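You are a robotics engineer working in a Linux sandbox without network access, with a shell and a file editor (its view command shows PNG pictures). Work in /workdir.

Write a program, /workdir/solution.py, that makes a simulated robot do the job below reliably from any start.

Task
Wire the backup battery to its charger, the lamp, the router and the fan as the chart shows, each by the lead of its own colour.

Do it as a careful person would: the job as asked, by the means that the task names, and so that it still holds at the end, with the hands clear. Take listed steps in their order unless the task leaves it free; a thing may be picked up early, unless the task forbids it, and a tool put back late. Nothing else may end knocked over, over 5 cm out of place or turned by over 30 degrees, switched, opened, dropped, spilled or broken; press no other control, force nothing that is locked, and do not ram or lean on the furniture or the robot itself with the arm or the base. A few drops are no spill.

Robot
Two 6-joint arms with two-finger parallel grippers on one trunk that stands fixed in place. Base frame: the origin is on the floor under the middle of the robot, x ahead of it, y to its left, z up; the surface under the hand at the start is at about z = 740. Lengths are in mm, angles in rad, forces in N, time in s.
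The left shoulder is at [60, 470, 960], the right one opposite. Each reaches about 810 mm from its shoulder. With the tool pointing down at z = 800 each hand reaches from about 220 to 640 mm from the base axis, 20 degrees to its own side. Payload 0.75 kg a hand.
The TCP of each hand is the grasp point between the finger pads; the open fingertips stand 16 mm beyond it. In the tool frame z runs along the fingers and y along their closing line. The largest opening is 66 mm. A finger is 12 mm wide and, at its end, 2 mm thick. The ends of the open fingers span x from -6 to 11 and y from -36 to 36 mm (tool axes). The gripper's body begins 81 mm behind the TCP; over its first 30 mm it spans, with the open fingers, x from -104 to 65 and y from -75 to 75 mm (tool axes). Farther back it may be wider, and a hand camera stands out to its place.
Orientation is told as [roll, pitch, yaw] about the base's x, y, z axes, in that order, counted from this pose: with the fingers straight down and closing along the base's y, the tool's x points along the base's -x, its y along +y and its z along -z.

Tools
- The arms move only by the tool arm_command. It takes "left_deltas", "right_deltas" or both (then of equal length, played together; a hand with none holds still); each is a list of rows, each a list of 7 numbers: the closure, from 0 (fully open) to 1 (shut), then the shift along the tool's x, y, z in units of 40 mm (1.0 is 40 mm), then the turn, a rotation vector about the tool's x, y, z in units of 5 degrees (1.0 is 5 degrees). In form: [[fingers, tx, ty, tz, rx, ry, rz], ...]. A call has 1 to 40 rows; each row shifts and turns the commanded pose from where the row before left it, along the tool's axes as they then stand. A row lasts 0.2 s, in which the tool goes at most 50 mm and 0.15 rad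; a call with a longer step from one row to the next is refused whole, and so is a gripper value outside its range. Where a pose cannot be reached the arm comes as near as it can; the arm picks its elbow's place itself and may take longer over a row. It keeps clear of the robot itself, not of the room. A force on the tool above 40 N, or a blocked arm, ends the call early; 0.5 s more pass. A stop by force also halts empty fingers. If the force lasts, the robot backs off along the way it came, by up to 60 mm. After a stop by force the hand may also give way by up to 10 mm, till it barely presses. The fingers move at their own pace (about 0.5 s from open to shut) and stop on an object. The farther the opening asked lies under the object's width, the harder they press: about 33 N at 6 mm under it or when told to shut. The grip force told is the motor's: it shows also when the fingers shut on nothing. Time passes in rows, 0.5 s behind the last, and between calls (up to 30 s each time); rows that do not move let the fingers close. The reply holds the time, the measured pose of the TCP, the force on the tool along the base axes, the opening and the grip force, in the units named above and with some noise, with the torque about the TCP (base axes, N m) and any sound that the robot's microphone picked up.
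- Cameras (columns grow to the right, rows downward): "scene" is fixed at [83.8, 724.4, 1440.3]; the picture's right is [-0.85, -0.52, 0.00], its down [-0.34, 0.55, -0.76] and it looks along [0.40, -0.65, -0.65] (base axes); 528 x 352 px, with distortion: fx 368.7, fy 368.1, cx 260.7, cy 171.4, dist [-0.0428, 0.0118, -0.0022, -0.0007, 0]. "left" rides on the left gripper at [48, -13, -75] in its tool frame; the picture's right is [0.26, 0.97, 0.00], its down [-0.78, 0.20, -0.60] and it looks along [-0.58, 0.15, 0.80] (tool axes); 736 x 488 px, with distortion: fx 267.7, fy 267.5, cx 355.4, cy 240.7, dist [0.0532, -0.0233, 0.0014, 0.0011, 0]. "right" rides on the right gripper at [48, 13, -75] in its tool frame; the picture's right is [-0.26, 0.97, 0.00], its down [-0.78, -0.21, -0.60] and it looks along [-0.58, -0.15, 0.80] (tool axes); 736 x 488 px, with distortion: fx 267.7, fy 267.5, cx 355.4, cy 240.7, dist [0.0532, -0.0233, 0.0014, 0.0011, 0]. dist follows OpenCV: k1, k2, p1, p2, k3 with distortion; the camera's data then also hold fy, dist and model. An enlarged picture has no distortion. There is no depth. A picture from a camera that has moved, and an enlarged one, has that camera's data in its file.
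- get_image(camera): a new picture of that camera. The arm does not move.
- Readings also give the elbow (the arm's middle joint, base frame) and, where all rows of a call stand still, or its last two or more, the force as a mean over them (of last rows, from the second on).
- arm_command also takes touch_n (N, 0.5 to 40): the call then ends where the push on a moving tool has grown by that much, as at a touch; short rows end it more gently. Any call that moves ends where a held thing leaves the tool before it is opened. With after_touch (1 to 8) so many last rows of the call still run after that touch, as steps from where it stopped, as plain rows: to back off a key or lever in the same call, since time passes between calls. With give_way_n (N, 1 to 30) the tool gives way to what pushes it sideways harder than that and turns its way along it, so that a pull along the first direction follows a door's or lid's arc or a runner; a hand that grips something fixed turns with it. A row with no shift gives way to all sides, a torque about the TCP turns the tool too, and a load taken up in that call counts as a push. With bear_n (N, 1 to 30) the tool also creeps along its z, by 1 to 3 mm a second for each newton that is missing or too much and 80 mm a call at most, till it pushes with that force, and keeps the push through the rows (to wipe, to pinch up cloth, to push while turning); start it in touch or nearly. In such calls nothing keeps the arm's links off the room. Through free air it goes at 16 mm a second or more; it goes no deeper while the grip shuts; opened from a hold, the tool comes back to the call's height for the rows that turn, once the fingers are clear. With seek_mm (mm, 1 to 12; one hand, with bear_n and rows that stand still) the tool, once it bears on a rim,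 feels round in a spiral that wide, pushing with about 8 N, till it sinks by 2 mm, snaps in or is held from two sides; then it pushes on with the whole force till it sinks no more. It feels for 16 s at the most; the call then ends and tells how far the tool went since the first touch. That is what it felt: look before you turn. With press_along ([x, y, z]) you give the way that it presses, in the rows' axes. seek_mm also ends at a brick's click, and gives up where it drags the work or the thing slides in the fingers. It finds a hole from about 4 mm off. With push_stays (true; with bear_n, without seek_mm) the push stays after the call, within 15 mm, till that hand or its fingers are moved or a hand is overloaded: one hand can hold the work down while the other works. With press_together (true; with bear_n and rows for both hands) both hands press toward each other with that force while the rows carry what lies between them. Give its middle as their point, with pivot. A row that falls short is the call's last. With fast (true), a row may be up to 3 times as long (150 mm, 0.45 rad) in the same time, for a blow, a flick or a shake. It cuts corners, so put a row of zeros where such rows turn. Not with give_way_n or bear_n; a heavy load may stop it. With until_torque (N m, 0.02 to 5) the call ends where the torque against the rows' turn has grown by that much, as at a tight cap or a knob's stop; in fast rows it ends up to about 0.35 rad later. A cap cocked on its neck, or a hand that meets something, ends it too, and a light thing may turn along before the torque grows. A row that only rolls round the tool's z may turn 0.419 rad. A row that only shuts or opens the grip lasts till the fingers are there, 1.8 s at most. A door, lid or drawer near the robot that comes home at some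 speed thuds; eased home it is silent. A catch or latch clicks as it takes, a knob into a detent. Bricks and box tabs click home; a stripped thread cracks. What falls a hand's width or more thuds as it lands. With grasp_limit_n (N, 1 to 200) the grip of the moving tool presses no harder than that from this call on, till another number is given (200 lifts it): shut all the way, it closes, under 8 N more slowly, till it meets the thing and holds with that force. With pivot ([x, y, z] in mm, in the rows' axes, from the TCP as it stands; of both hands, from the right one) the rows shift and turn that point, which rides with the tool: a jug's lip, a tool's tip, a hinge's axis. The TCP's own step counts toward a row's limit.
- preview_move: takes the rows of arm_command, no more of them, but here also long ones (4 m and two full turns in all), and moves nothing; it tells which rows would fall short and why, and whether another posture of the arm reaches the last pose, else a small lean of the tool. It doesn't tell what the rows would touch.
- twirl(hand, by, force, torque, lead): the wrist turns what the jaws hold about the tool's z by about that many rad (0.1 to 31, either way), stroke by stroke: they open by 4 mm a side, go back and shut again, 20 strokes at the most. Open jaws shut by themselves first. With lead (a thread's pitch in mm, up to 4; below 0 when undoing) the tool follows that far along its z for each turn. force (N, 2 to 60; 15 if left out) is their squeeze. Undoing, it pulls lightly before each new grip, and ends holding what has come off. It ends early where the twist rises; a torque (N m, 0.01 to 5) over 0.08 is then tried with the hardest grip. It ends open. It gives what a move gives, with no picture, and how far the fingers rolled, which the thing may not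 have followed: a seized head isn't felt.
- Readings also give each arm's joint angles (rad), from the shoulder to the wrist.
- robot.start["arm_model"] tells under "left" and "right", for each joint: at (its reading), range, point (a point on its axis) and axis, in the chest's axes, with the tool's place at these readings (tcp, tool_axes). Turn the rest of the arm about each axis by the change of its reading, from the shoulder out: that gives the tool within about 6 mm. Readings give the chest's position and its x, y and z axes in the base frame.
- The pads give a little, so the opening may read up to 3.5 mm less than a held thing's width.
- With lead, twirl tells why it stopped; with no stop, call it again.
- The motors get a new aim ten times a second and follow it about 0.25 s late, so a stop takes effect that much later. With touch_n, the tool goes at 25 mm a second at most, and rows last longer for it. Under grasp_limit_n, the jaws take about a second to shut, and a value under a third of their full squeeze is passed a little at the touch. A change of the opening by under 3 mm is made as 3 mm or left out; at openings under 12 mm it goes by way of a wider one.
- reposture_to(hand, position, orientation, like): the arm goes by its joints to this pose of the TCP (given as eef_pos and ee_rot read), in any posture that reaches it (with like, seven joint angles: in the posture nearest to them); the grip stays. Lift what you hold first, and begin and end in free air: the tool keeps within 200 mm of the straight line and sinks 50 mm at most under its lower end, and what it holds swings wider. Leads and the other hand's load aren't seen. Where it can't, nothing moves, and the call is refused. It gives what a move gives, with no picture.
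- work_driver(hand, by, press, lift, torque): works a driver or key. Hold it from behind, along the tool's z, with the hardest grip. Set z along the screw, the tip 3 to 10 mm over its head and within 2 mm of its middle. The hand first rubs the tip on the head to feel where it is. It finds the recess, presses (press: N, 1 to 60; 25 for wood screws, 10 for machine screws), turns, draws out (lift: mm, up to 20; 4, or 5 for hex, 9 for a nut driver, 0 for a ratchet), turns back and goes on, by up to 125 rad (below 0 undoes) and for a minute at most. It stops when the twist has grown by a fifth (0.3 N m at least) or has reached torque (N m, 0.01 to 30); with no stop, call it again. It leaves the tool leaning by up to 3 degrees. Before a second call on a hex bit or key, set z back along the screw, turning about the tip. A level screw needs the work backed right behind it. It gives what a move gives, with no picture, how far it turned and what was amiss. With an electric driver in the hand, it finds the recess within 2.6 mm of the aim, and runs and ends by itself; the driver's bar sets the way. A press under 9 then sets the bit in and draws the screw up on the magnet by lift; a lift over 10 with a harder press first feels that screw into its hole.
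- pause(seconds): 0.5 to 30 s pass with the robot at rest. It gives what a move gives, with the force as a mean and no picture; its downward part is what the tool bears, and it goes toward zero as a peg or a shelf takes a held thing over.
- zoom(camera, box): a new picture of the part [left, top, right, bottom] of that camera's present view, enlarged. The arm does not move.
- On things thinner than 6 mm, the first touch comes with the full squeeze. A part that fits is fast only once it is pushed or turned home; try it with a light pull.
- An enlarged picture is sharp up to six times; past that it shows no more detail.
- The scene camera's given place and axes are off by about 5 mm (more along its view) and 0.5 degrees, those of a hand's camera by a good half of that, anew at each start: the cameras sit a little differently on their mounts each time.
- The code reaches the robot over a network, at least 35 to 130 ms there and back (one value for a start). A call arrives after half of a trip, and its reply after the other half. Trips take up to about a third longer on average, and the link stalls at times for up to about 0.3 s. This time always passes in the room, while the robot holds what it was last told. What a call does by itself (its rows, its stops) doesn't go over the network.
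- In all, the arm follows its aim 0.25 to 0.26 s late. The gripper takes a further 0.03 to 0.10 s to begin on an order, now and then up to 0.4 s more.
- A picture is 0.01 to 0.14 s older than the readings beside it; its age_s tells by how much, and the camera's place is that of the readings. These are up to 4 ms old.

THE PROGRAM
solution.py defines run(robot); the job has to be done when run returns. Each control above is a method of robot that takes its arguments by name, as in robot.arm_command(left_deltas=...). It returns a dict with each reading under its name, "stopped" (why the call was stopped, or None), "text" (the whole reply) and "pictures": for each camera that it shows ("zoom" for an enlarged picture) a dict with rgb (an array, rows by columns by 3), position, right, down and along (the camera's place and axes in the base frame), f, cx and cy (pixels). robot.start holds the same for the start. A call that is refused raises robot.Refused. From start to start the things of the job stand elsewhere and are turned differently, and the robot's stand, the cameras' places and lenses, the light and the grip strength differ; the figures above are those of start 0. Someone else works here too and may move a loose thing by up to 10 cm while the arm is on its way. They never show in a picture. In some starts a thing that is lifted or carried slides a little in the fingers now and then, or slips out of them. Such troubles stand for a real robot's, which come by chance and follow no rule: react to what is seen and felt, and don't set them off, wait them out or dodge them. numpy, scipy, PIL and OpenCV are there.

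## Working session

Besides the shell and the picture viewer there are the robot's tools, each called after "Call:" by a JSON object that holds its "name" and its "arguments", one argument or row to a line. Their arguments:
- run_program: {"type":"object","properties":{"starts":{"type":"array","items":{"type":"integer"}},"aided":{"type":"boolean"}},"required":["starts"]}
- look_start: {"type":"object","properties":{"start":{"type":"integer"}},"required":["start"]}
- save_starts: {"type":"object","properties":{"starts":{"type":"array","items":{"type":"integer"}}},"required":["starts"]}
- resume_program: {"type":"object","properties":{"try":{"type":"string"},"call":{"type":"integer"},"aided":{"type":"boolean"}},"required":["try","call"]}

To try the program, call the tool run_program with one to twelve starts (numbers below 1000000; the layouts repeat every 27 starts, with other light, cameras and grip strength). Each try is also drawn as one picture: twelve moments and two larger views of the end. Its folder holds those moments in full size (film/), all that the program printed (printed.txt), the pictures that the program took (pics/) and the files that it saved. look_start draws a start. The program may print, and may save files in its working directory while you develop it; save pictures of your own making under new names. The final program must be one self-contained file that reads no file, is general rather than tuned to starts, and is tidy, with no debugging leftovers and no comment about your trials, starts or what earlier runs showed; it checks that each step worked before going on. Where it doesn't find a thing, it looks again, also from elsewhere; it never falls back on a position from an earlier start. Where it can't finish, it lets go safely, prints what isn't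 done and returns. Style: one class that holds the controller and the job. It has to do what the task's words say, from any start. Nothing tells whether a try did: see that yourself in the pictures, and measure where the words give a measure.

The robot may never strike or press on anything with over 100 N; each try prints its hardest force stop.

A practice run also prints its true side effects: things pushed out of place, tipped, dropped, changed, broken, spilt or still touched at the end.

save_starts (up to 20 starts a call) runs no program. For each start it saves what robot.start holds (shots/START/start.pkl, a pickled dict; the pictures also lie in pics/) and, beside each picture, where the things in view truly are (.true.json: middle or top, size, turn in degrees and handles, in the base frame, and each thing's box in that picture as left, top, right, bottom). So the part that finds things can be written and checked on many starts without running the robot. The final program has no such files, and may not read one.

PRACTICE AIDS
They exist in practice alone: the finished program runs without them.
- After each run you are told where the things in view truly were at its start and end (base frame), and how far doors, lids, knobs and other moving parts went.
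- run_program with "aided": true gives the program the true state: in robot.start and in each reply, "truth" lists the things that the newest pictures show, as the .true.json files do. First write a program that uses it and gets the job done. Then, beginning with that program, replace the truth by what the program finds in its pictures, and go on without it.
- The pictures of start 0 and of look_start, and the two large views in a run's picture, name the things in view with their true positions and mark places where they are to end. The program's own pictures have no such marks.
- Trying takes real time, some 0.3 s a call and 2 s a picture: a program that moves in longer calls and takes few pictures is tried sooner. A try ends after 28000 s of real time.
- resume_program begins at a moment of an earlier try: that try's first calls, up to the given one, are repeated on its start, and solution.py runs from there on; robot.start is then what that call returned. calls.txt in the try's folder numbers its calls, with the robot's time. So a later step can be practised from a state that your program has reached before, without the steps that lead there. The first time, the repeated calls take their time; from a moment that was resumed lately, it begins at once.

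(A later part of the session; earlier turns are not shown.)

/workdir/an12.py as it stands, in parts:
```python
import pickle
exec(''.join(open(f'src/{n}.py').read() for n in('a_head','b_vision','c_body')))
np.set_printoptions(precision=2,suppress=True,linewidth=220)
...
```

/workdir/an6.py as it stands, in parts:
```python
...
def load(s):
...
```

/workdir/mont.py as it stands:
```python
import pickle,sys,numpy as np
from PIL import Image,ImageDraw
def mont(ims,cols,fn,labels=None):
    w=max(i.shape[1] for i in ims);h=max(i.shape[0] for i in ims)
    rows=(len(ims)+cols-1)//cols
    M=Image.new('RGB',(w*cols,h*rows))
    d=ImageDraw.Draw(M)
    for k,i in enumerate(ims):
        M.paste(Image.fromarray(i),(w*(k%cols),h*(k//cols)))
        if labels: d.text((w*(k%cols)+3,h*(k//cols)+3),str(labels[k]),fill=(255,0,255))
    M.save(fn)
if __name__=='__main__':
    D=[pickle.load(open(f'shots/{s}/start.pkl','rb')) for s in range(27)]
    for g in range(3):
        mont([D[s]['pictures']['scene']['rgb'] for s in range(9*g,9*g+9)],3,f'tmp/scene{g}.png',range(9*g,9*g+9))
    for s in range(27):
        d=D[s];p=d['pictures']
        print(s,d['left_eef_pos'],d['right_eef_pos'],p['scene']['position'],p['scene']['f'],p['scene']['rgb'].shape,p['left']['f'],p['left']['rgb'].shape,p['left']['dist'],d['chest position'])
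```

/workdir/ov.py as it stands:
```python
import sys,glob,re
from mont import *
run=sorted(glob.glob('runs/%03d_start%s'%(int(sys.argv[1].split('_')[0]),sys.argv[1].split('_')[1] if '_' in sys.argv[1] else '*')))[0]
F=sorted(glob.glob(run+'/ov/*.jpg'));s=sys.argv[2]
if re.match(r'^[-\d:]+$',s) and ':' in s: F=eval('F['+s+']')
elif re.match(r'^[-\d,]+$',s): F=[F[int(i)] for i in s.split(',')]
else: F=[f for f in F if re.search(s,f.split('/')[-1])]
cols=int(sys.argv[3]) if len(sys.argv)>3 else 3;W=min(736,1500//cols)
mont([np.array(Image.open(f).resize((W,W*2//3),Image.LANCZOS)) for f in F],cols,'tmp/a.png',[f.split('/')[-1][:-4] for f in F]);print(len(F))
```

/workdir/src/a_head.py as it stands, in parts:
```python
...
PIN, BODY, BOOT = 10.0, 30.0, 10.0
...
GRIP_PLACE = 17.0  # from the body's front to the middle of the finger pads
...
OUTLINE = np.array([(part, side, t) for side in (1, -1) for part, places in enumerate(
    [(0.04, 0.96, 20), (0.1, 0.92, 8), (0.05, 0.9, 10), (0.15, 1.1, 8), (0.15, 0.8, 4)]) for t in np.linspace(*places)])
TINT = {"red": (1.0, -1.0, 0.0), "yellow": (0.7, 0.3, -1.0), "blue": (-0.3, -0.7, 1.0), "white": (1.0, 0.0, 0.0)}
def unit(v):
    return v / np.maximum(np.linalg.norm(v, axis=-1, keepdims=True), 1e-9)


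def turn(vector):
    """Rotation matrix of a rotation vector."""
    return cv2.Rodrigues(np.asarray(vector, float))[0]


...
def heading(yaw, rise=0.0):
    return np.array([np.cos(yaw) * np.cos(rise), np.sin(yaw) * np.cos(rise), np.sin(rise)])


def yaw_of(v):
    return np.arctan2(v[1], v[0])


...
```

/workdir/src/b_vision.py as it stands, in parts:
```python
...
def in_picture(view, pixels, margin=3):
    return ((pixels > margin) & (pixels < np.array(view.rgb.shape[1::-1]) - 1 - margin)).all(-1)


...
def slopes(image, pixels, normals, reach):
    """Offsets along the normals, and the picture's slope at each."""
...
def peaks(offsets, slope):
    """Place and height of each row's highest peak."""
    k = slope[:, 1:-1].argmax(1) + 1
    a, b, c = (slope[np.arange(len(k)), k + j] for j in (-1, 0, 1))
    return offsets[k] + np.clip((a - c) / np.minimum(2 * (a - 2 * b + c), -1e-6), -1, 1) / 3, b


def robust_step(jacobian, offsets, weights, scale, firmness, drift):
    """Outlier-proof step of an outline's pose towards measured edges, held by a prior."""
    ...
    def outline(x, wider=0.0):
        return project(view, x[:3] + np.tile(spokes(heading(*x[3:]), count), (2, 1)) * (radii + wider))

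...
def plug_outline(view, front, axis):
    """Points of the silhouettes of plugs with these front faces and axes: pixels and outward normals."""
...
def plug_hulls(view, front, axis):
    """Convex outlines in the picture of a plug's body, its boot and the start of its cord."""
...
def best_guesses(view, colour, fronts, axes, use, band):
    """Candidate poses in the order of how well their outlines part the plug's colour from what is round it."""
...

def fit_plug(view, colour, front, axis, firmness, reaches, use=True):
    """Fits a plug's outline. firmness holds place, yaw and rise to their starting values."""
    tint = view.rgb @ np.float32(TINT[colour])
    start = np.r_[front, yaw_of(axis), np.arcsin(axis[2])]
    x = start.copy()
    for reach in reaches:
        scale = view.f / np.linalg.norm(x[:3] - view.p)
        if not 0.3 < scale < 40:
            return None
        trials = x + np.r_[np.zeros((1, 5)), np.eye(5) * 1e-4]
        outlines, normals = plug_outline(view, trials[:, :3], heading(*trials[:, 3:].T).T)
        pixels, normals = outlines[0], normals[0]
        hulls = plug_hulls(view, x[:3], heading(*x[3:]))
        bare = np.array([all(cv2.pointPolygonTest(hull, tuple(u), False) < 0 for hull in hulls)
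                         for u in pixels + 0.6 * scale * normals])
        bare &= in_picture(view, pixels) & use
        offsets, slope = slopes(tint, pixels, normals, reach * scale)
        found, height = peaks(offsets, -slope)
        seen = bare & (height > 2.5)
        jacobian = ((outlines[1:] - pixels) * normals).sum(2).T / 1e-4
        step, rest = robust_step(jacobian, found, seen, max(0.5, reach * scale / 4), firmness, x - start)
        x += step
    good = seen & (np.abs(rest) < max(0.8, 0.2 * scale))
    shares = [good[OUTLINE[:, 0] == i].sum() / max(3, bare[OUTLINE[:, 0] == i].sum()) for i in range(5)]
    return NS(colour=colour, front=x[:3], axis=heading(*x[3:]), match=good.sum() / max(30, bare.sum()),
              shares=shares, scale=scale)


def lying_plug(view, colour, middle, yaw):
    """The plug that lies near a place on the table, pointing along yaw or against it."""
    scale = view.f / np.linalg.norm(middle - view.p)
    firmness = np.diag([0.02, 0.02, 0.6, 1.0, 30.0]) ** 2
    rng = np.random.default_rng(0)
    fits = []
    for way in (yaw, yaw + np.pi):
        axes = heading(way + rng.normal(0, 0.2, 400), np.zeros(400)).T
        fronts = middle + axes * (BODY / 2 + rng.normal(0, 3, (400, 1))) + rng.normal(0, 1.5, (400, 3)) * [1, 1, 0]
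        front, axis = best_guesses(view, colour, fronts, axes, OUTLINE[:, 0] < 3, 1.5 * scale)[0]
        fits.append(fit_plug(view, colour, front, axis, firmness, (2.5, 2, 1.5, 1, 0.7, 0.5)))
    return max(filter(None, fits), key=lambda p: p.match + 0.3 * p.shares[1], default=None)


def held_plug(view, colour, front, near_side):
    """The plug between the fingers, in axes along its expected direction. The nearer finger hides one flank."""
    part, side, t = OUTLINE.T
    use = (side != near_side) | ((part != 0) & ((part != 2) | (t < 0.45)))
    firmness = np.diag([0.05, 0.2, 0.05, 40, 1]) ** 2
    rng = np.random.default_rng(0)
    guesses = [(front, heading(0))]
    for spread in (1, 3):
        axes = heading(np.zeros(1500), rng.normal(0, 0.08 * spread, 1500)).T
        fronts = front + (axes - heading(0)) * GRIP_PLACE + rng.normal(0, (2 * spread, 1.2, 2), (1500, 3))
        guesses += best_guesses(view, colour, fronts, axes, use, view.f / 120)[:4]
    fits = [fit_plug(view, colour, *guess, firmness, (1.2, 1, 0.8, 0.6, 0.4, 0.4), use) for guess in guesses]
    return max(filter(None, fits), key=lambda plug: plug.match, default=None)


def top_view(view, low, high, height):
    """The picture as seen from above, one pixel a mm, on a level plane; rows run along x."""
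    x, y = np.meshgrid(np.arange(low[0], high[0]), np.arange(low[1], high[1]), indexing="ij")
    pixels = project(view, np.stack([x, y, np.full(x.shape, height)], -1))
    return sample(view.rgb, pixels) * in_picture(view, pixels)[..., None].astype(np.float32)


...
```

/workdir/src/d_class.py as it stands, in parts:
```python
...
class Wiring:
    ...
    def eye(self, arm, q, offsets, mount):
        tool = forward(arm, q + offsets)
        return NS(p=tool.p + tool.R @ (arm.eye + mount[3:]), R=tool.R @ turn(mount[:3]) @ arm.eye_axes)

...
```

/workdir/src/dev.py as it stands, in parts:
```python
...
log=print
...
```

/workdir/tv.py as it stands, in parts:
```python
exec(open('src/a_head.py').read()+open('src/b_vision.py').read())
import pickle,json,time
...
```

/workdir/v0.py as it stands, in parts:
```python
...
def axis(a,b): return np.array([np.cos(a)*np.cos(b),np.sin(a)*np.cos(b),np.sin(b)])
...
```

View /workdir/tmp/a.png

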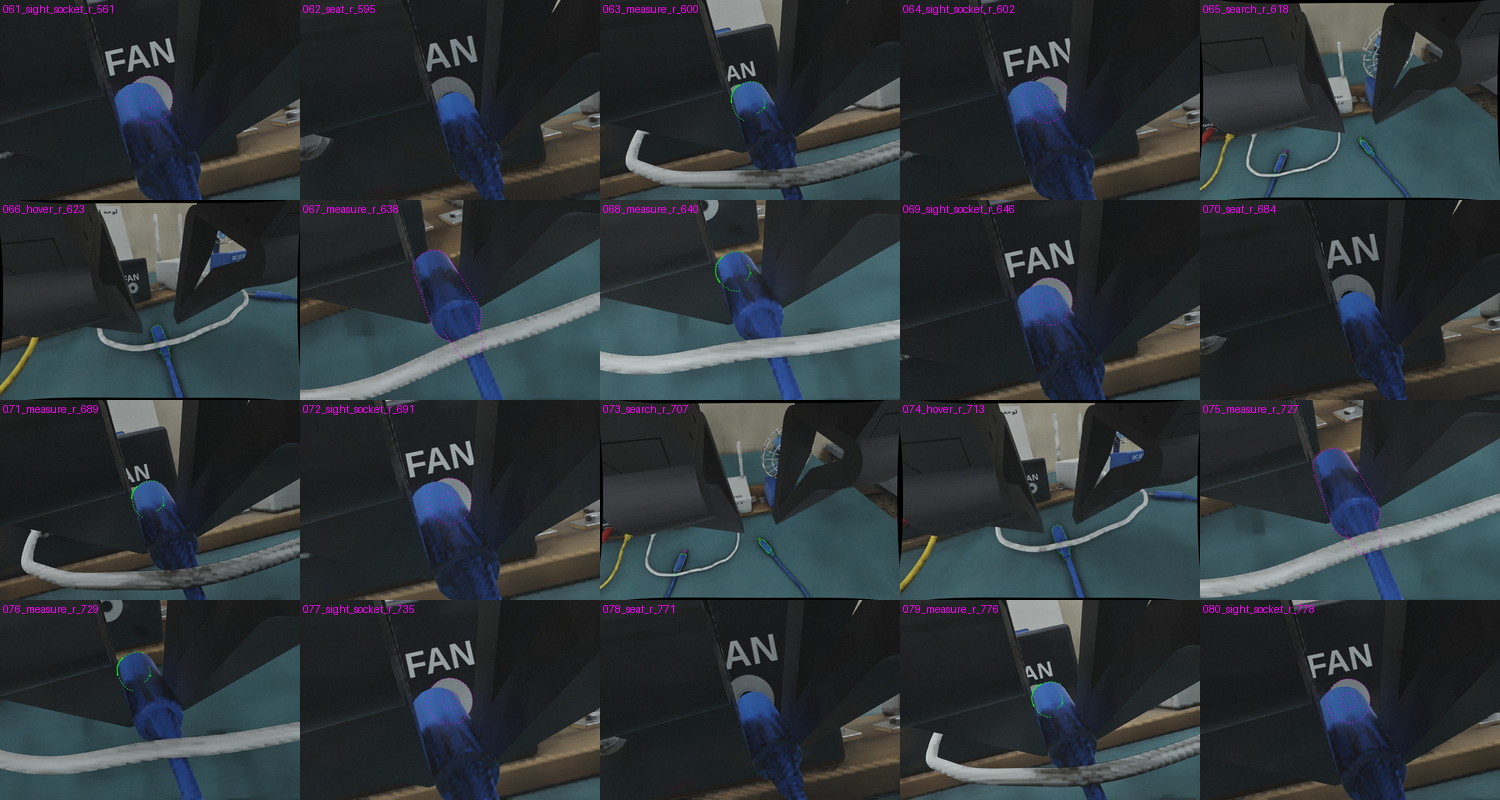

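```bash
cd /workdir && cat > ds.py <<'E'
import pickle,glob,sys
exec(''.join(open(f'src/{n}.py').read() for n in('a_head','b_vision','c_body')))
from mont import mont
np.set_printoptions(precision=2,suppress=True,linewidth=220)
def views(pat,who):
    out=[]
    for f in sorted(glob.glob(f'runs/{pat}/views.pkl')):
        for i,v in enumerate(pickle.load(open(f,'rb'))):
            if v.who in who:
                v.rgb=cv2.imdecode(v.rgb,1).astype(np.float32);v.name=f.split('/')[1].replace('start','').lstrip('0')+':%d'%i;out.append(v)
    return out
E
cat > v2.py <<'E'
from ds import *
V=[v for v in views('015*',['measure'])];print([(v.name,v.hp[0][0]) for v in V])
S=[[v for v in V if v.hp[0]==c and v.name.startswith(s)][k] for c,s,k in(('blue','15_9',0),('blue','15_9',3),('white','15_0',1),('white','15_9',1))]
ims=[]
for v in S: ims.append((255*(v.rgb.clip(0,255)/255)**.6).astype(np.uint8)[90:400,200:540][::-1,::-1])
for v in S:
    g=np.log(cv2.GaussianBlur(v.rgb,(0,0),1.3).clip(0)+12);m=np.sqrt((cv2.Sobel(g,-1,1,0)**2+cv2.Sobel(g,-1,0,1)**2).sum(2));ims.append(np.dstack([(255*np.tanh(m*1.5)).astype(np.uint8)]*3)[90:400,200:540][::-1,::-1])
for v in S:
    g=np.log(cv2.GaussianBlur(v.rgb,(0,0),1.3).clip(0)+12);g-=g.mean(2,keepdims=True);ims.append((128+g*250).clip(0,255).astype(np.uint8)[90:400,200:540][::-1,::-1])
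mont([i.copy() for i in ims],4,'tmp/a.png')
E
python v2.py; awk '/^== 6/{f=1} f' runs/015_start0/log.txt | grep -v '^    ' | cut -c1-140 | head -24
```

```text
[('15_0:21', 'r'), ('15_0:22', 'r'), ('15_0:25', 'r'), ('15_0:28', 'r'), ('15_0:32', 'r'), ('15_0:33', 'r'), ('15_0:37', 'y'), ('15_0:38', 'y'), ('15_0:42', 'y'), ('15_0:43', 'y'), ('15_0:47', 'w'), ('15_0:48', 'w'), ('15_0:51', 'w'), ('15_0:54', 'w'), ('15_0:57', 'w'), ('15_0:60', 'w'), ('15_0:63', 'w'), ('15_0:68', 'w'), ('15_0:69', 'w'), ('15_0:73', 'w'), ('15_17:18', 'r'), ('15_17:19', 'r'), ('15_17:23', 'r'), ('15_17:24', 'r'), ('15_17:28', 'y'), ('15_17:29', 'y'), ('15_17:33', 'y'), ('15_17:34', 'y'), ('15_17:38', 'w'), ('15_17:39', 'w'), ('15_17:43', 'w'), ('15_17:44', 'w'), ('15_17:48', 'b'), ('15_17:49', 'b'), ('15_17:53', 'b'), ('15_17:54', 'b'), ('15_9:21', 'r'), ('15_9:22', 'r'), ('15_9:26', 'r'), ('15_9:27', 'r'), ('15_9:31', 'y'), ('15_9:32', 'y'), ('15_9:36', 'y'), ('15_9:37', 'y'), ('15_9:42', 'w'), ('15_9:43', 'w'), ('15_9:48', 'w'), ('15_9:49', 'w'), ('15_9:53', 'b'), ('15_9:56', 'b'), ('15_9:59', 'b'), ('15_9:60', 'b'), ('15_9:63', 'b'), ('15_9:67', 'b'), ('15_9:68', 'b'), ('15_9:71', 'b'), ('15_9:75', 'b'), ('15_9:76', 'b'), ('15_9:79', 'b')]
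== 6 white right t 417.1 [ 425.54 -263.2   746.87] [ 0.97 -0.26 -0.01] 0.55 0.3 [ 0.78  0.37  2.14 -1.    0.57  1.89]
hover [ 423.51 -261.48  748.62] [ 0.97 -0.26 -0.02] moved [-2.03  1.72  1.87] 0.99
grip 11.5 32.9 -3.5 [ 0.57  0.78 -0.93]
held [-12.09  -2.14  21.27] [-0.85 -0.01  0.53] change [-0.59 -2.14  1.14] [ 1.   -0.01 -0.01] 0.89 [0.75 1.   1.   1.   0.67]
entry 0.2 0.0 [ 0.87  0.62  1.71 -0.81  0.57  1.47]
held [-11.99  -2.14  21.16] [-0.85 -0.01  0.53] change [-0.14 -0.01  0.05] [ 1. -0. -0.] 0.78 [0.55 0.88 1.   0.86 0.67]
ring [0.22 0.45 0.73] [ 1.    0.04 -0.01] 1.0 0.71 at [-0.73 -0.16 -2.11] [ -4. -33. -12.  -6.  -4.  -5.   4.  -4.   3.   3.   1.   5.]
entry 0.1 0.0 [ 0.87  0.62  1.71 -0.82  0.57  1.48]
held [-12.24  -2.13  21.46] [-0.85 -0.    0.53] change [ 0.37  0.02 -0.12] [1.   0.   0.01] 0.78 [0.55 0.75 1.   0.86 0.83]
ring [-0.08  0.24  0.57] [ 1.    0.04 -0.01] 1.0 0.65 at [ 0.26 -0.7  -0.75] [ -4. -37. -12.  -7.  -4.  -3.   4.  -7.   3.  -0.   1.   5.]
entry 0.1 0.0 [ 0.87  0.62  1.71 -0.8   0.58  1.47]
held [-12.1   -2.09  21.18] [-0.85 -0.01  0.53] change [-0.27  0.05  0.16] [ 1. -0. -0.] 0.76 [0.55 0.62 1.   0.86 0.83]
ring [-0.14  0.32  0.45] [ 1.    0.04 -0.01] 0.93 0.62 at [0.35 0.43 0.79] [ -3. -41. -10.  -6.  -4.   1.   5.  -9.   3.  -1.   2.   6.]
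entry 0.1 0.0 [ 0.87  0.62  1.71 -0.81  0.57  1.47]
held [-12.13  -2.09  21.22] [-0.85 -0.    0.53] change [ 0.04 -0.01 -0.02] [1. 0. 0.] 0.76 [0.5  0.75 1.   0.86 0.83]
ring [0.18 0.39 0.54] [ 1.    0.04 -0.01] 0.9 0.47 at [0.64 1.05 1.23] [ -2. -43.  -9.  -7.  -3.   4.   5. -11.   4.  -5.   1.   9.]
entry 0.1 0.0 [ 0.87  0.62  1.71 -0.81  0.57  1.47]
held [-12.04  -2.07  21.06] [-0.85 -0.01  0.53] change [-0.16  0.02  0.09] [ 1. -0. -0.] 0.75 [0.5  0.75 1.   0.86 0.67]
ring [0.01 0.47 0.31] [ 1.    0.04 -0.01] 0.89 0.5 at [-0.19  1.29  1.68] [ -3. -44.  -9.  -4.  -2.  -1.   4. -10.   3.  -2.   2.   4.]
entry 0.1 0.0 [ 0.87  0.62  1.71 -0.81  0.57  1.47]
held [-12.15  -2.1   21.15] [-0.85 -0.01  0.53] change [ 0.14 -0.03 -0.02] [1. 0. 0.] 0.76 [0.5  0.75 1.   0.86 0.83]
ring [0.02 0.44 0.58] [ 1.    0.04 -0.01] 0.97 0.6 at [1.02 0.06 0.65] [ -3. -45.  -9.  -4.  -1.  -1.   4. -10.   3.  -3.   2.   4.]
The white lead: the plug does not go in.
== 6 white right t 605.6 [ 472.11 -129.52  747.52] [ 1.    0.09 -0.  ] 0.55 0.2 [ 0.85  0.58  1.73 -0.77  0.55  1.37]
```

View /workdir/tmp/a.png

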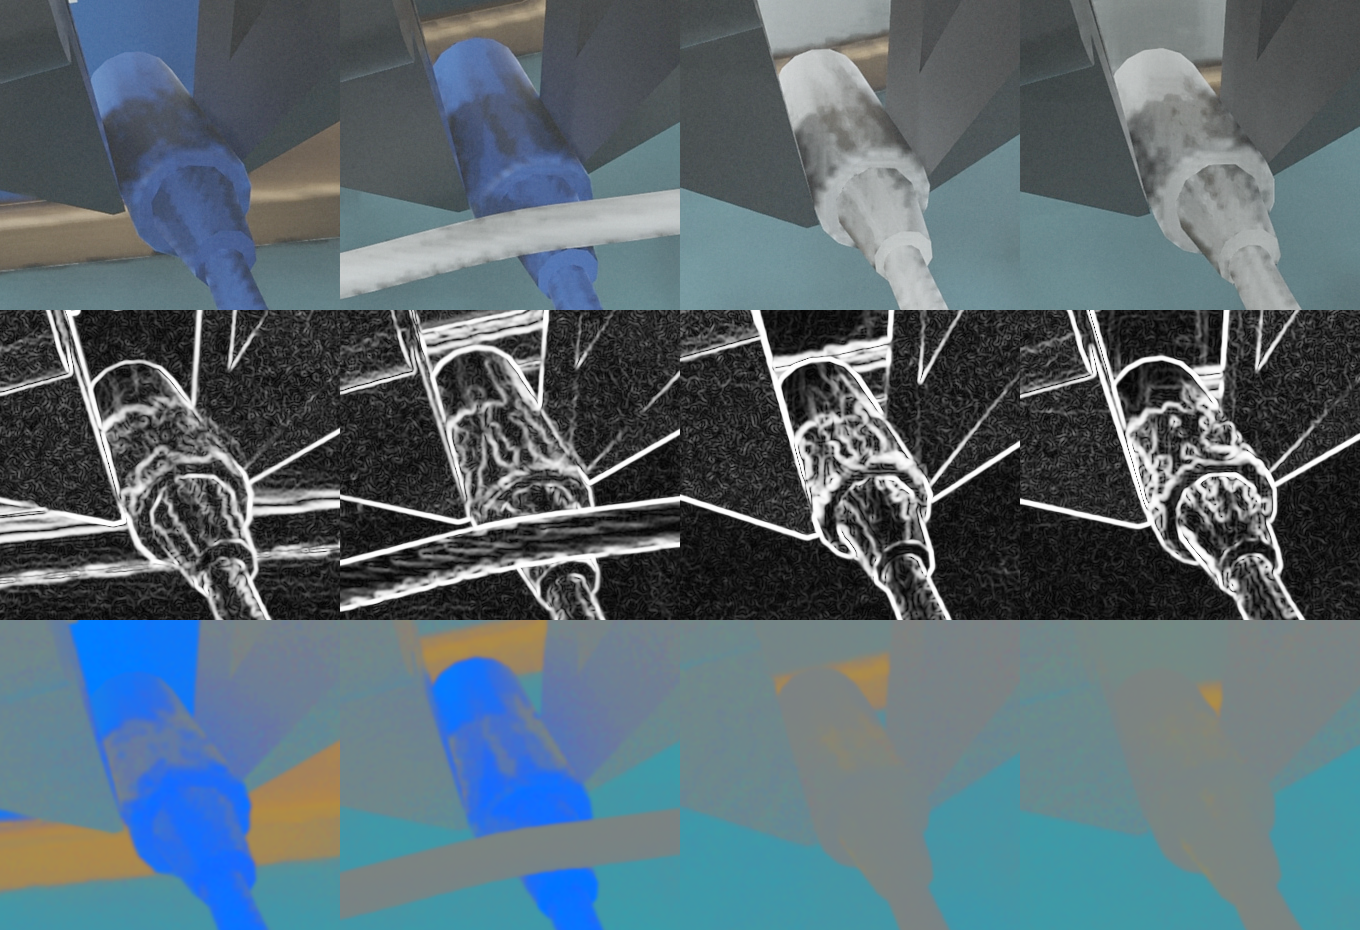

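```bash
cd /workdir && awk '/^== 6/{f=1} f' runs/015_start0/log.txt | cut -c1-90 | awk '/^entry/{n++} n==1 && /^    /' ; echo; awk '/^== 6/{f=1} f' runs/015_start0/log.txt | grep -B2 -E '^(entry|The|==)' | grep '^    ' | cut -c1-90; grep -h -A2 snap runs/015*/log.txt | awk 'NR%4==3' | cut -c1-90; python ov.py 15_0 'seat' 4
```

```text
    [-28.82  -0.15  -0.87]
    [-26.11  -0.18  -1.31] push 0.0 [0. 0. 0.] [-8.7 -7.4  4.3]
    [-23.28   0.11  -0.7 ] push 0.0 [0.12 0.07 0.48] [-8.5 -8.6  3.6]
    [-20.09   0.27  -0.43] push 0.0 [0.18 0.03 0.76] [-8.9 -8.6  2.9]
    [-17.82  -0.11  -0.36] push 0.0 [ 0.11 -0.08  0.93] [-8.6 -8.5  3.4]
    [-15.88   0.21  -1.05] push 0.0 [ 0.4  -0.03  1.08] [-8.4 -7.6  2.7]
    [-14.57  -0.04  -0.44] push 0.0 [ 0.42 -0.12  1.5 ] [-9.  -9.2  3.4]
    [-12.8    0.5   -0.56] push 0.0 [ 0.3  -0.1   1.67] [-9.3 -8.8  2.5]
    [-11.65   0.11  -0.16] push 0.0 [ 0.39 -0.3   1.89] [-9.8 -8.8  2.4]
    [-10.51   0.46  -1.1 ] push 0.0 [ 0.39 -0.34  1.96] [-11.4  -9.1   3.3]
    [-10.31   0.51  -1.19] push 1.0 [ 0.39 -0.53  2.4 ] [-12.7  -9.    4.1]
    [-9.97  0.45 -0.99] push 3.2 [ 0.39 -0.73  2.88] [-9.  -4.7  3.4]
    [-9.95  0.33 -0.97] push 5.2 [ 0.39 -0.91  3.27] [-18.7 -10.3   3.7]

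    [-9.97  0.45 -0.99] push 3.2 [ 0.39 -0.73  2.88] [-9.  -4.7  3.4]
    [-9.95  0.33 -0.97] push 5.2 [ 0.39 -0.91  3.27] [-18.7 -10.3   3.7]
    [-9.03  0.86 -0.64] push 3.4 [ 0.28 -0.99  0.74] [-13.9  -8.3   3.9]
    [-8.94  0.83 -0.51] push 5.1 [ 0.28 -1.34  1.  ] [-12.4  -5.2   5.7]
    [-8.83  0.59 -0.68] push 3.5 [ 0.19 -0.71  0.13] [-14.1  -9.3   3.5]
    [-8.62  0.9  -0.64] push 5.7 [ 0.19 -0.95  0.4 ] [-17.8 -10.2   3.4]
    [-10.27   1.13   0.05] push 3.6 [ 0.13 -1.57 -0.4 ] [-14.7  -9.3   3.9]
    [-9.31  0.79  0.6 ] push 5.8 [ 0.13 -2.02 -0.42] [-15.9  -6.9   5.2]
    [-10.21   1.02  -0.13] push 4.0 [-0.27 -1.66  0.19] [-15.1  -8.4   5.6]
    [-10.09   0.87  -0.06] push 6.4 [-0.27 -2.07  0.24] [-13.2  -4.1   5.2]
    [-8.93  0.8  -0.25] push 4.3 [-0.02 -1.35  0.31] [-16.6 -10.4   3.8]
    [-8.68  0.83 -0.17] push 6.1 [-0.02 -1.67  0.41] [-12.   -4.2   3.3]
    [-0.33  0.05  0.03] push 15.1 [ 0.43 -2.68 -0.34] [-25.9 -12.2   5.4]
    [-0.2   0.07 -0.01] push 14.8 [ 0.43 -2.7  -0.35] [-31.5 -17.6   8.6]
    [-1.58 -0.03 -0.31] push 13.5 [0.53 0.8  2.  ] [-31.5  15.    3. ]
    [ 0.36  0.25 -0.42] push 11.7 [ 0.68 -0.42  3.12] [-24.9   2.6   6. ]
    [-0.74 -0.31 -0.37] push 13.7 [0.39 0.13 2.24] [-28.6   4.4   4. ]
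    [-0.93  0.36 -0.33] push 12.5 [ 0.25 -0.07  1.75] [-26.5  15.    4.5]
    [-0.2   0.07 -0.01] push 14.8 [ 0.43 -2.7  -0.35] [-31.5 -17.6   8.6]
    [-0.49 -0.3  -0.46] push 7.9 [1.12 0.56 2.43] [-31.1  -1.3   5.9]
    [-1.71 -0.51  0.17] push 14.9 [0.62 2.06 1.15] [-22.3   7.8   4.4]
    [-0.55 -0.26 -0.02] push 17.5 [0.06 1.58 2.42] [-32.5   5.    5.4]
    [-0.74 -0.22  0.27] push 13.6 [0.85 0.79 0.65] [-27.   14.1   4.3]
    [-1.76  0.32  0.47] push 7.9 [ 0.27 -0.56  0.38] [-27.  -16.2   5.1]
    [-0.65 -0.04  0.32] push 12.7 [ 0.26  0.95 -0.08] [-19.7   9.6   4.6]
    [-0.65 -0.24 -0.04] push 13.0 [ 0.18  0.66 -0.21] [-27.3  19.7   5.1]
    [-1.47  0.43  0.1 ] push 13.8 [ 0.51 -2.57  1.02] [-25.5  -6.4   4.3]
    [-2.23  0.44  0.88] push 11.0 [ 0.16 -0.75 -1.05] [-23.7 -14.2   5.8]
    [-0.72 -0.05 -0.07] push 11.5 [0.46 1.12 1.09] [-33.9  12.8   7.8]
    [-0.01 -0.13  0.12] push 9.3 [0.33 1.09 1.15] [-22.2  10.9   8.3]
    [-1.31  0.87  0.52] push 23.5 [-0.2  -4.96 -2.05] [-28.2 -10.7   1.8]
    [-0.83  0.43  0.08] push 7.6 [-0.25 -0.94  1.18] [-22.8  -3.8   7.4]
    [-1.73  0.66  0.32] push 11.8 [ 0.3  -1.31  0.04] [-25.4 -12.9   4.2]
8
```

View /workdir/tmp/a.png

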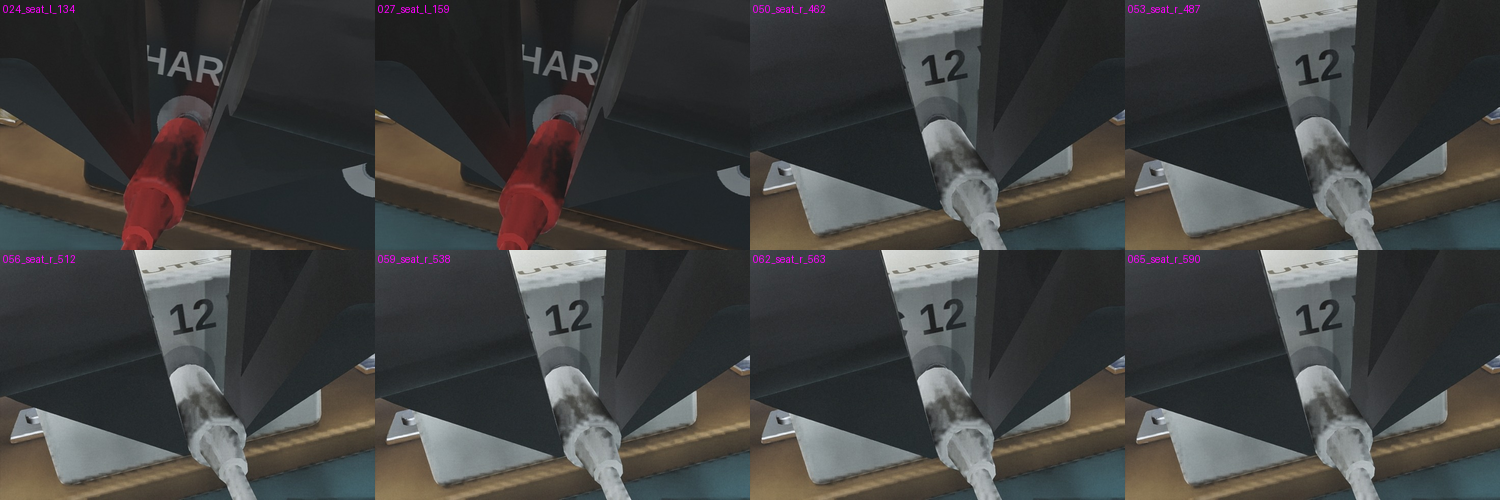

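```bash
cd /workdir && python - <<'E'
s=open('src/b_vision.py').read()
old=s[s.index('def fit_plug('):s.index('def lying_plug(')]
new='''def fit_plug(view, colour, front, axis, firmness, reaches, use=True):
    """Fits a plug's outline. firmness holds place, yaw and rise to their starting values."""
    tones, tint = np.log(view.rgb + 12), unit(np.array(TINT[colour]))
    start = np.r_[front, yaw_of(axis), np.arcsin(axis[2])]
    x = start.copy()
    for reach in reaches:
        scale = view.f / np.linalg.norm(x[:3] - view.p)
        if not 0.3 < scale < 40:
            return None
        trials = x + np.r_[np.zeros((1, 5)), np.eye(5) * 1e-4]
        outlines, normals = plug_outline(view, trials[:, :3], heading(*trials[:, 3:].T).T)
        pixels, normals = outlines[0], normals[0]
        hulls = plug_hulls(view, x[:3], heading(*x[3:]))
        bare = np.array([all(cv2.pointPolygonTest(hull, tuple(u), False) < 0 for hull in hulls)
                         for u in pixels + 0.6 * scale * normals])
        bare &= in_picture(view, pixels) & use
        offsets, slope = slopes(tones, pixels, normals, reach * scale)
        found, height = peaks(offsets, np.maximum(-slope @ tint, 0.4 * np.linalg.norm(slope, axis=2)))
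        seen = bare & (height > 0.012)
        jacobian = ((outlines[1:] - pixels) * normals).sum(2).T / 1e-4
        step, rest = robust_step(jacobian, found, seen, max(0.5, reach * scale / 4), firmness, x - start)
        x += step
    good = seen & (np.abs(rest) < max(0.8, 0.2 * scale))
    shares = [good[OUTLINE[:, 0] == i].sum() / max(3, bare[OUTLINE[:, 0] == i].sum()) for i in range(5)]
    return NS(colour=colour, front=x[:3], axis=heading(*x[3:]), shares=shares,
              match=good.sum() / max(0.8 * np.sum(use & np.ones_like(bare)), bare.sum()))


'''
s=s.replace(old,new)
old=s[s.index('def held_plug('):s.index('def top_view(')]
new='''def held_plug(view, colour, front, near_side):
    """The plug between the fingers, in axes along its expected direction."""
    part, side, t = OUTLINE.T
    # The nearer finger hides one flank and the other finger shades most of the other.
    use = np.where(side == near_side, (part != 0) & ((part != 2) | (t < 0.55)), (part != 0) | (t < 0.4) | (t > 0.85))
    firmness = np.diag([0.1, 0.2, 0.1, 60, 2]) ** 2
    rng = np.random.default_rng(0)
    guesses = [(front, heading(0))]
    for spread in (1, 4):
        axes = heading(np.zeros(1500), rng.normal(0, 0.06 * spread, 1500)).T
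        fronts = front + (axes - heading(0)) * GRIP_PLACE + rng.normal(0, (1.5 * spread, 1.2, 2), (1500, 3))
        guesses += best_guesses(view, colour, fronts, axes, use, view.f / 120)[:4]
    fits = [fit_plug(view, colour, *guess, firmness, (1.2, 1, 0.8, 0.6, 0.4, 0.4), use) for guess in guesses]
    return max(filter(None, fits), key=lambda plug: plug.match - np.linalg.norm(plug.front - front) / 100, default=None)


'''
s=s.replace(old,new)
open('src/b_vision.py','w').write(s)
E
cat > v3.py <<'E'
from ds import *
import time
V=views(sys.argv[1],['measure']);t=time.time();out=[]
rng=np.random.default_rng(1)
for v in V:
    r=held_plug(v,*v.hp);tip=r.front+PIN*r.axis
    # the same from a disturbed expectation
    Q=turn([0,rng.normal(0,.15),0]);u=NS(**vars(v));u.p=v.p@Q;u.R=Q.T@v.R
    f=(r.front-r.axis*17)@Q+[17+rng.normal(0,4),0,rng.normal(0,1.5)];r2=held_plug(u,v.hp[0],f,v.hp[2])
    out.append('%s%s %.2f %s %.3f|%.1f'%(v.name[3:],v.hp[0][0],r.match,(r.front-v.hp[1]).round(1),r.axis[2],np.linalg.norm(Q@(r2.front+PIN*r2.axis)-tip)))
for i in range(0,len(out),3):print('\t'.join(out[i:i+3]))
print((time.time()-t)/len(V)/2)
E
python v3.py '015*'; python tv.py | tail -22
```

```text
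0:21r 0.93 [-2.3 -0.4  1.6] -0.015|0.0	0:22r 0.93 [-0.2  0.   0.1] -0.004|0.0	0:25r 0.95 [-0.2  0.   0.2] 0.017|0.0
0:28r 1.00 [-0.1  0.   0.4] 0.037|0.0	0:32r 0.91 [-0.8 -0.5  2.2] -0.016|0.0	0:33r 0.97 [-0.   0.1  0. ] -0.001|0.0
0:37y 0.89 [-2.3 -0.5  2.2] -0.016|0.1	0:38y 0.93 [-0.3 -0.   0.1] -0.004|0.0	0:42y 0.95 [-0.4 -0.3  1.8] -0.007|0.0
0:43y 0.91 [-0.5 -0.   0.2] -0.004|0.0	0:47w 0.91 [-0.9 -2.1  1.3] -0.012|0.1	0:48w 0.89 [ 0. -0.  0.] -0.001|0.0
0:51w 0.88 [ 0.6 -0.  -0.2] 0.011|0.1	0:54w 0.88 [-0.1  0.   0.1] 0.003|0.0	0:57w 0.86 [ 0.1 -0.  -0. ] 0.003|0.0
0:60w 0.91 [ 0.1 -0.  -0. ] 0.005|0.0	0:63w 0.89 [ 0.3 -0.1 -0.1] 0.008|0.0	0:68w 0.88 [-0.1 -1.9  1.4] 0.002|0.0
0:69w 0.88 [ 0.3 -0.  -0. ] 0.005|0.0	0:73w 0.88 [-0.3 -0.7 -2.2] -0.002|0.0	17:18r 0.93 [-1.7 -0.7  1.6] -0.024|0.0
17:19r 0.95 [ 0.2  0.  -0.1] 0.003|0.0	17:23r 0.91 [-5.  -0.7  1.2] -0.025|0.0	17:24r 0.96 [-0.2 -0.1  0.2] 0.000|0.0
17:28y 0.97 [-2.7 -0.7  2.1] -0.019|0.0	17:29y 0.99 [-0.8 -0.1  0.2] -0.012|0.0	17:33y 0.95 [-1.  -0.7  2.2] -0.004|0.0
17:34y 0.91 [-0.4 -0.   0.2] -0.005|0.0	17:38w 0.95 [-1.3 -0.   1.2] -0.017|0.0	17:39w 0.93 [-0.2  0.1  0.1] -0.005|0.0
17:43w 0.91 [-0.3 -0.6  2. ] -0.006|0.0	17:44w 0.96 [-0.6 -0.1  0.3] -0.007|0.0	17:48b 0.95 [-2.1 -0.7  2.3] -0.010|0.0
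17:49b 0.95 [-0.4 -0.   0.2] -0.006|0.0	17:53b 0.90 [-2.8  0.3  0.7] -0.024|0.0	17:54b 0.93 [ 0.1 -0.1 -0. ] -0.000|0.0
9:21r 0.93 [-1.4  1.1  1.9] -0.004|0.0	9:22r 0.86 [ 0.5 -0.1 -0.2] 0.007|0.1	9:26r 0.95 [-2.4  0.3  0.8] -0.017|0.0
9:27r 0.96 [-0.2 -0.   0.1] -0.007|0.0	9:31y 0.98 [-2.2  0.4  0.7] -0.010|0.0	9:32y 0.98 [-0.4 -0.   0.1] -0.007|0.0
9:36y 0.93 [0.3 1.1 1.9] 0.020|0.0	9:37y 0.93 [ 0.  -0.1  0. ] 0.001|0.0	9:42w 0.89 [-3.2  1.2  2.1] -0.008|0.0
9:43w 0.81 [ 0. -0. -0.] 0.002|0.0	9:48w 0.91 [-0.1  1.   1.9] -0.004|0.1	9:49w 0.93 [ 0.1 -0.1  0. ] 0.003|0.0
9:53b 0.86 [-3.8  1.1  1.6] -0.021|0.0	9:56b 0.82 [-1.2  0.9  1.4] 0.001|5.0	9:59b 0.77 [-1.1  0.9  0.6] 0.000|0.1
9:60b 0.74 [-0.8  0.1  0.4] -0.014|0.0	9:63b 0.62 [ 9.3 -0.9  0.6] 0.016|1.3	9:67b 0.81 [-2.1  1.   1.7] -0.015|0.0
9:68b 0.76 [ 2.7 -0.5 -1.3] -0.073|3.1	9:71b 0.60 [-1.2 -0.4  0.3] 0.010|16.7	9:75b 0.81 [-1.   0.9  1.9] -0.002|0.0
9:76b 0.72 [ 0.3 -0.1 -0.1] 0.006|0.0	9:79b 0.60 [ 8.2 -0.7  0.4] 0.013|2.3
0.20565834085820084
false 0 left yellow [548.  296.  746.5] 0.57
false 2 left red [564.8 342.6 746.9] 0.63
false 3 right blue [ 450.9 -407.3  746.7] 0.58
false 6 right yellow [332.6 205.3 746.2] 0.65
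false 7 right blue [ 465.7 -464.   746.2] 0.62
false 7 right blue [ 487.8 -485.   746.7] 0.56
false 10 left red [556.7 383.6 746.4] 0.65
false 12 left red [496.5 457.  746.7] 0.68
false 15 right blue [ 554.8 -363.3  746.5] 0.62
false 16 right blue [ 581.3 -403.3  746.4] 0.62
false 18 left red [552.  396.3 746.5] 0.7
false 21 right blue [ 455.9 -361.2  746.6] 0.57
false 21 right blue [ 484.6 -389.3  746.7] 0.62
281 match pct [56.2 67.4 91.4] 25.422022104263306
```

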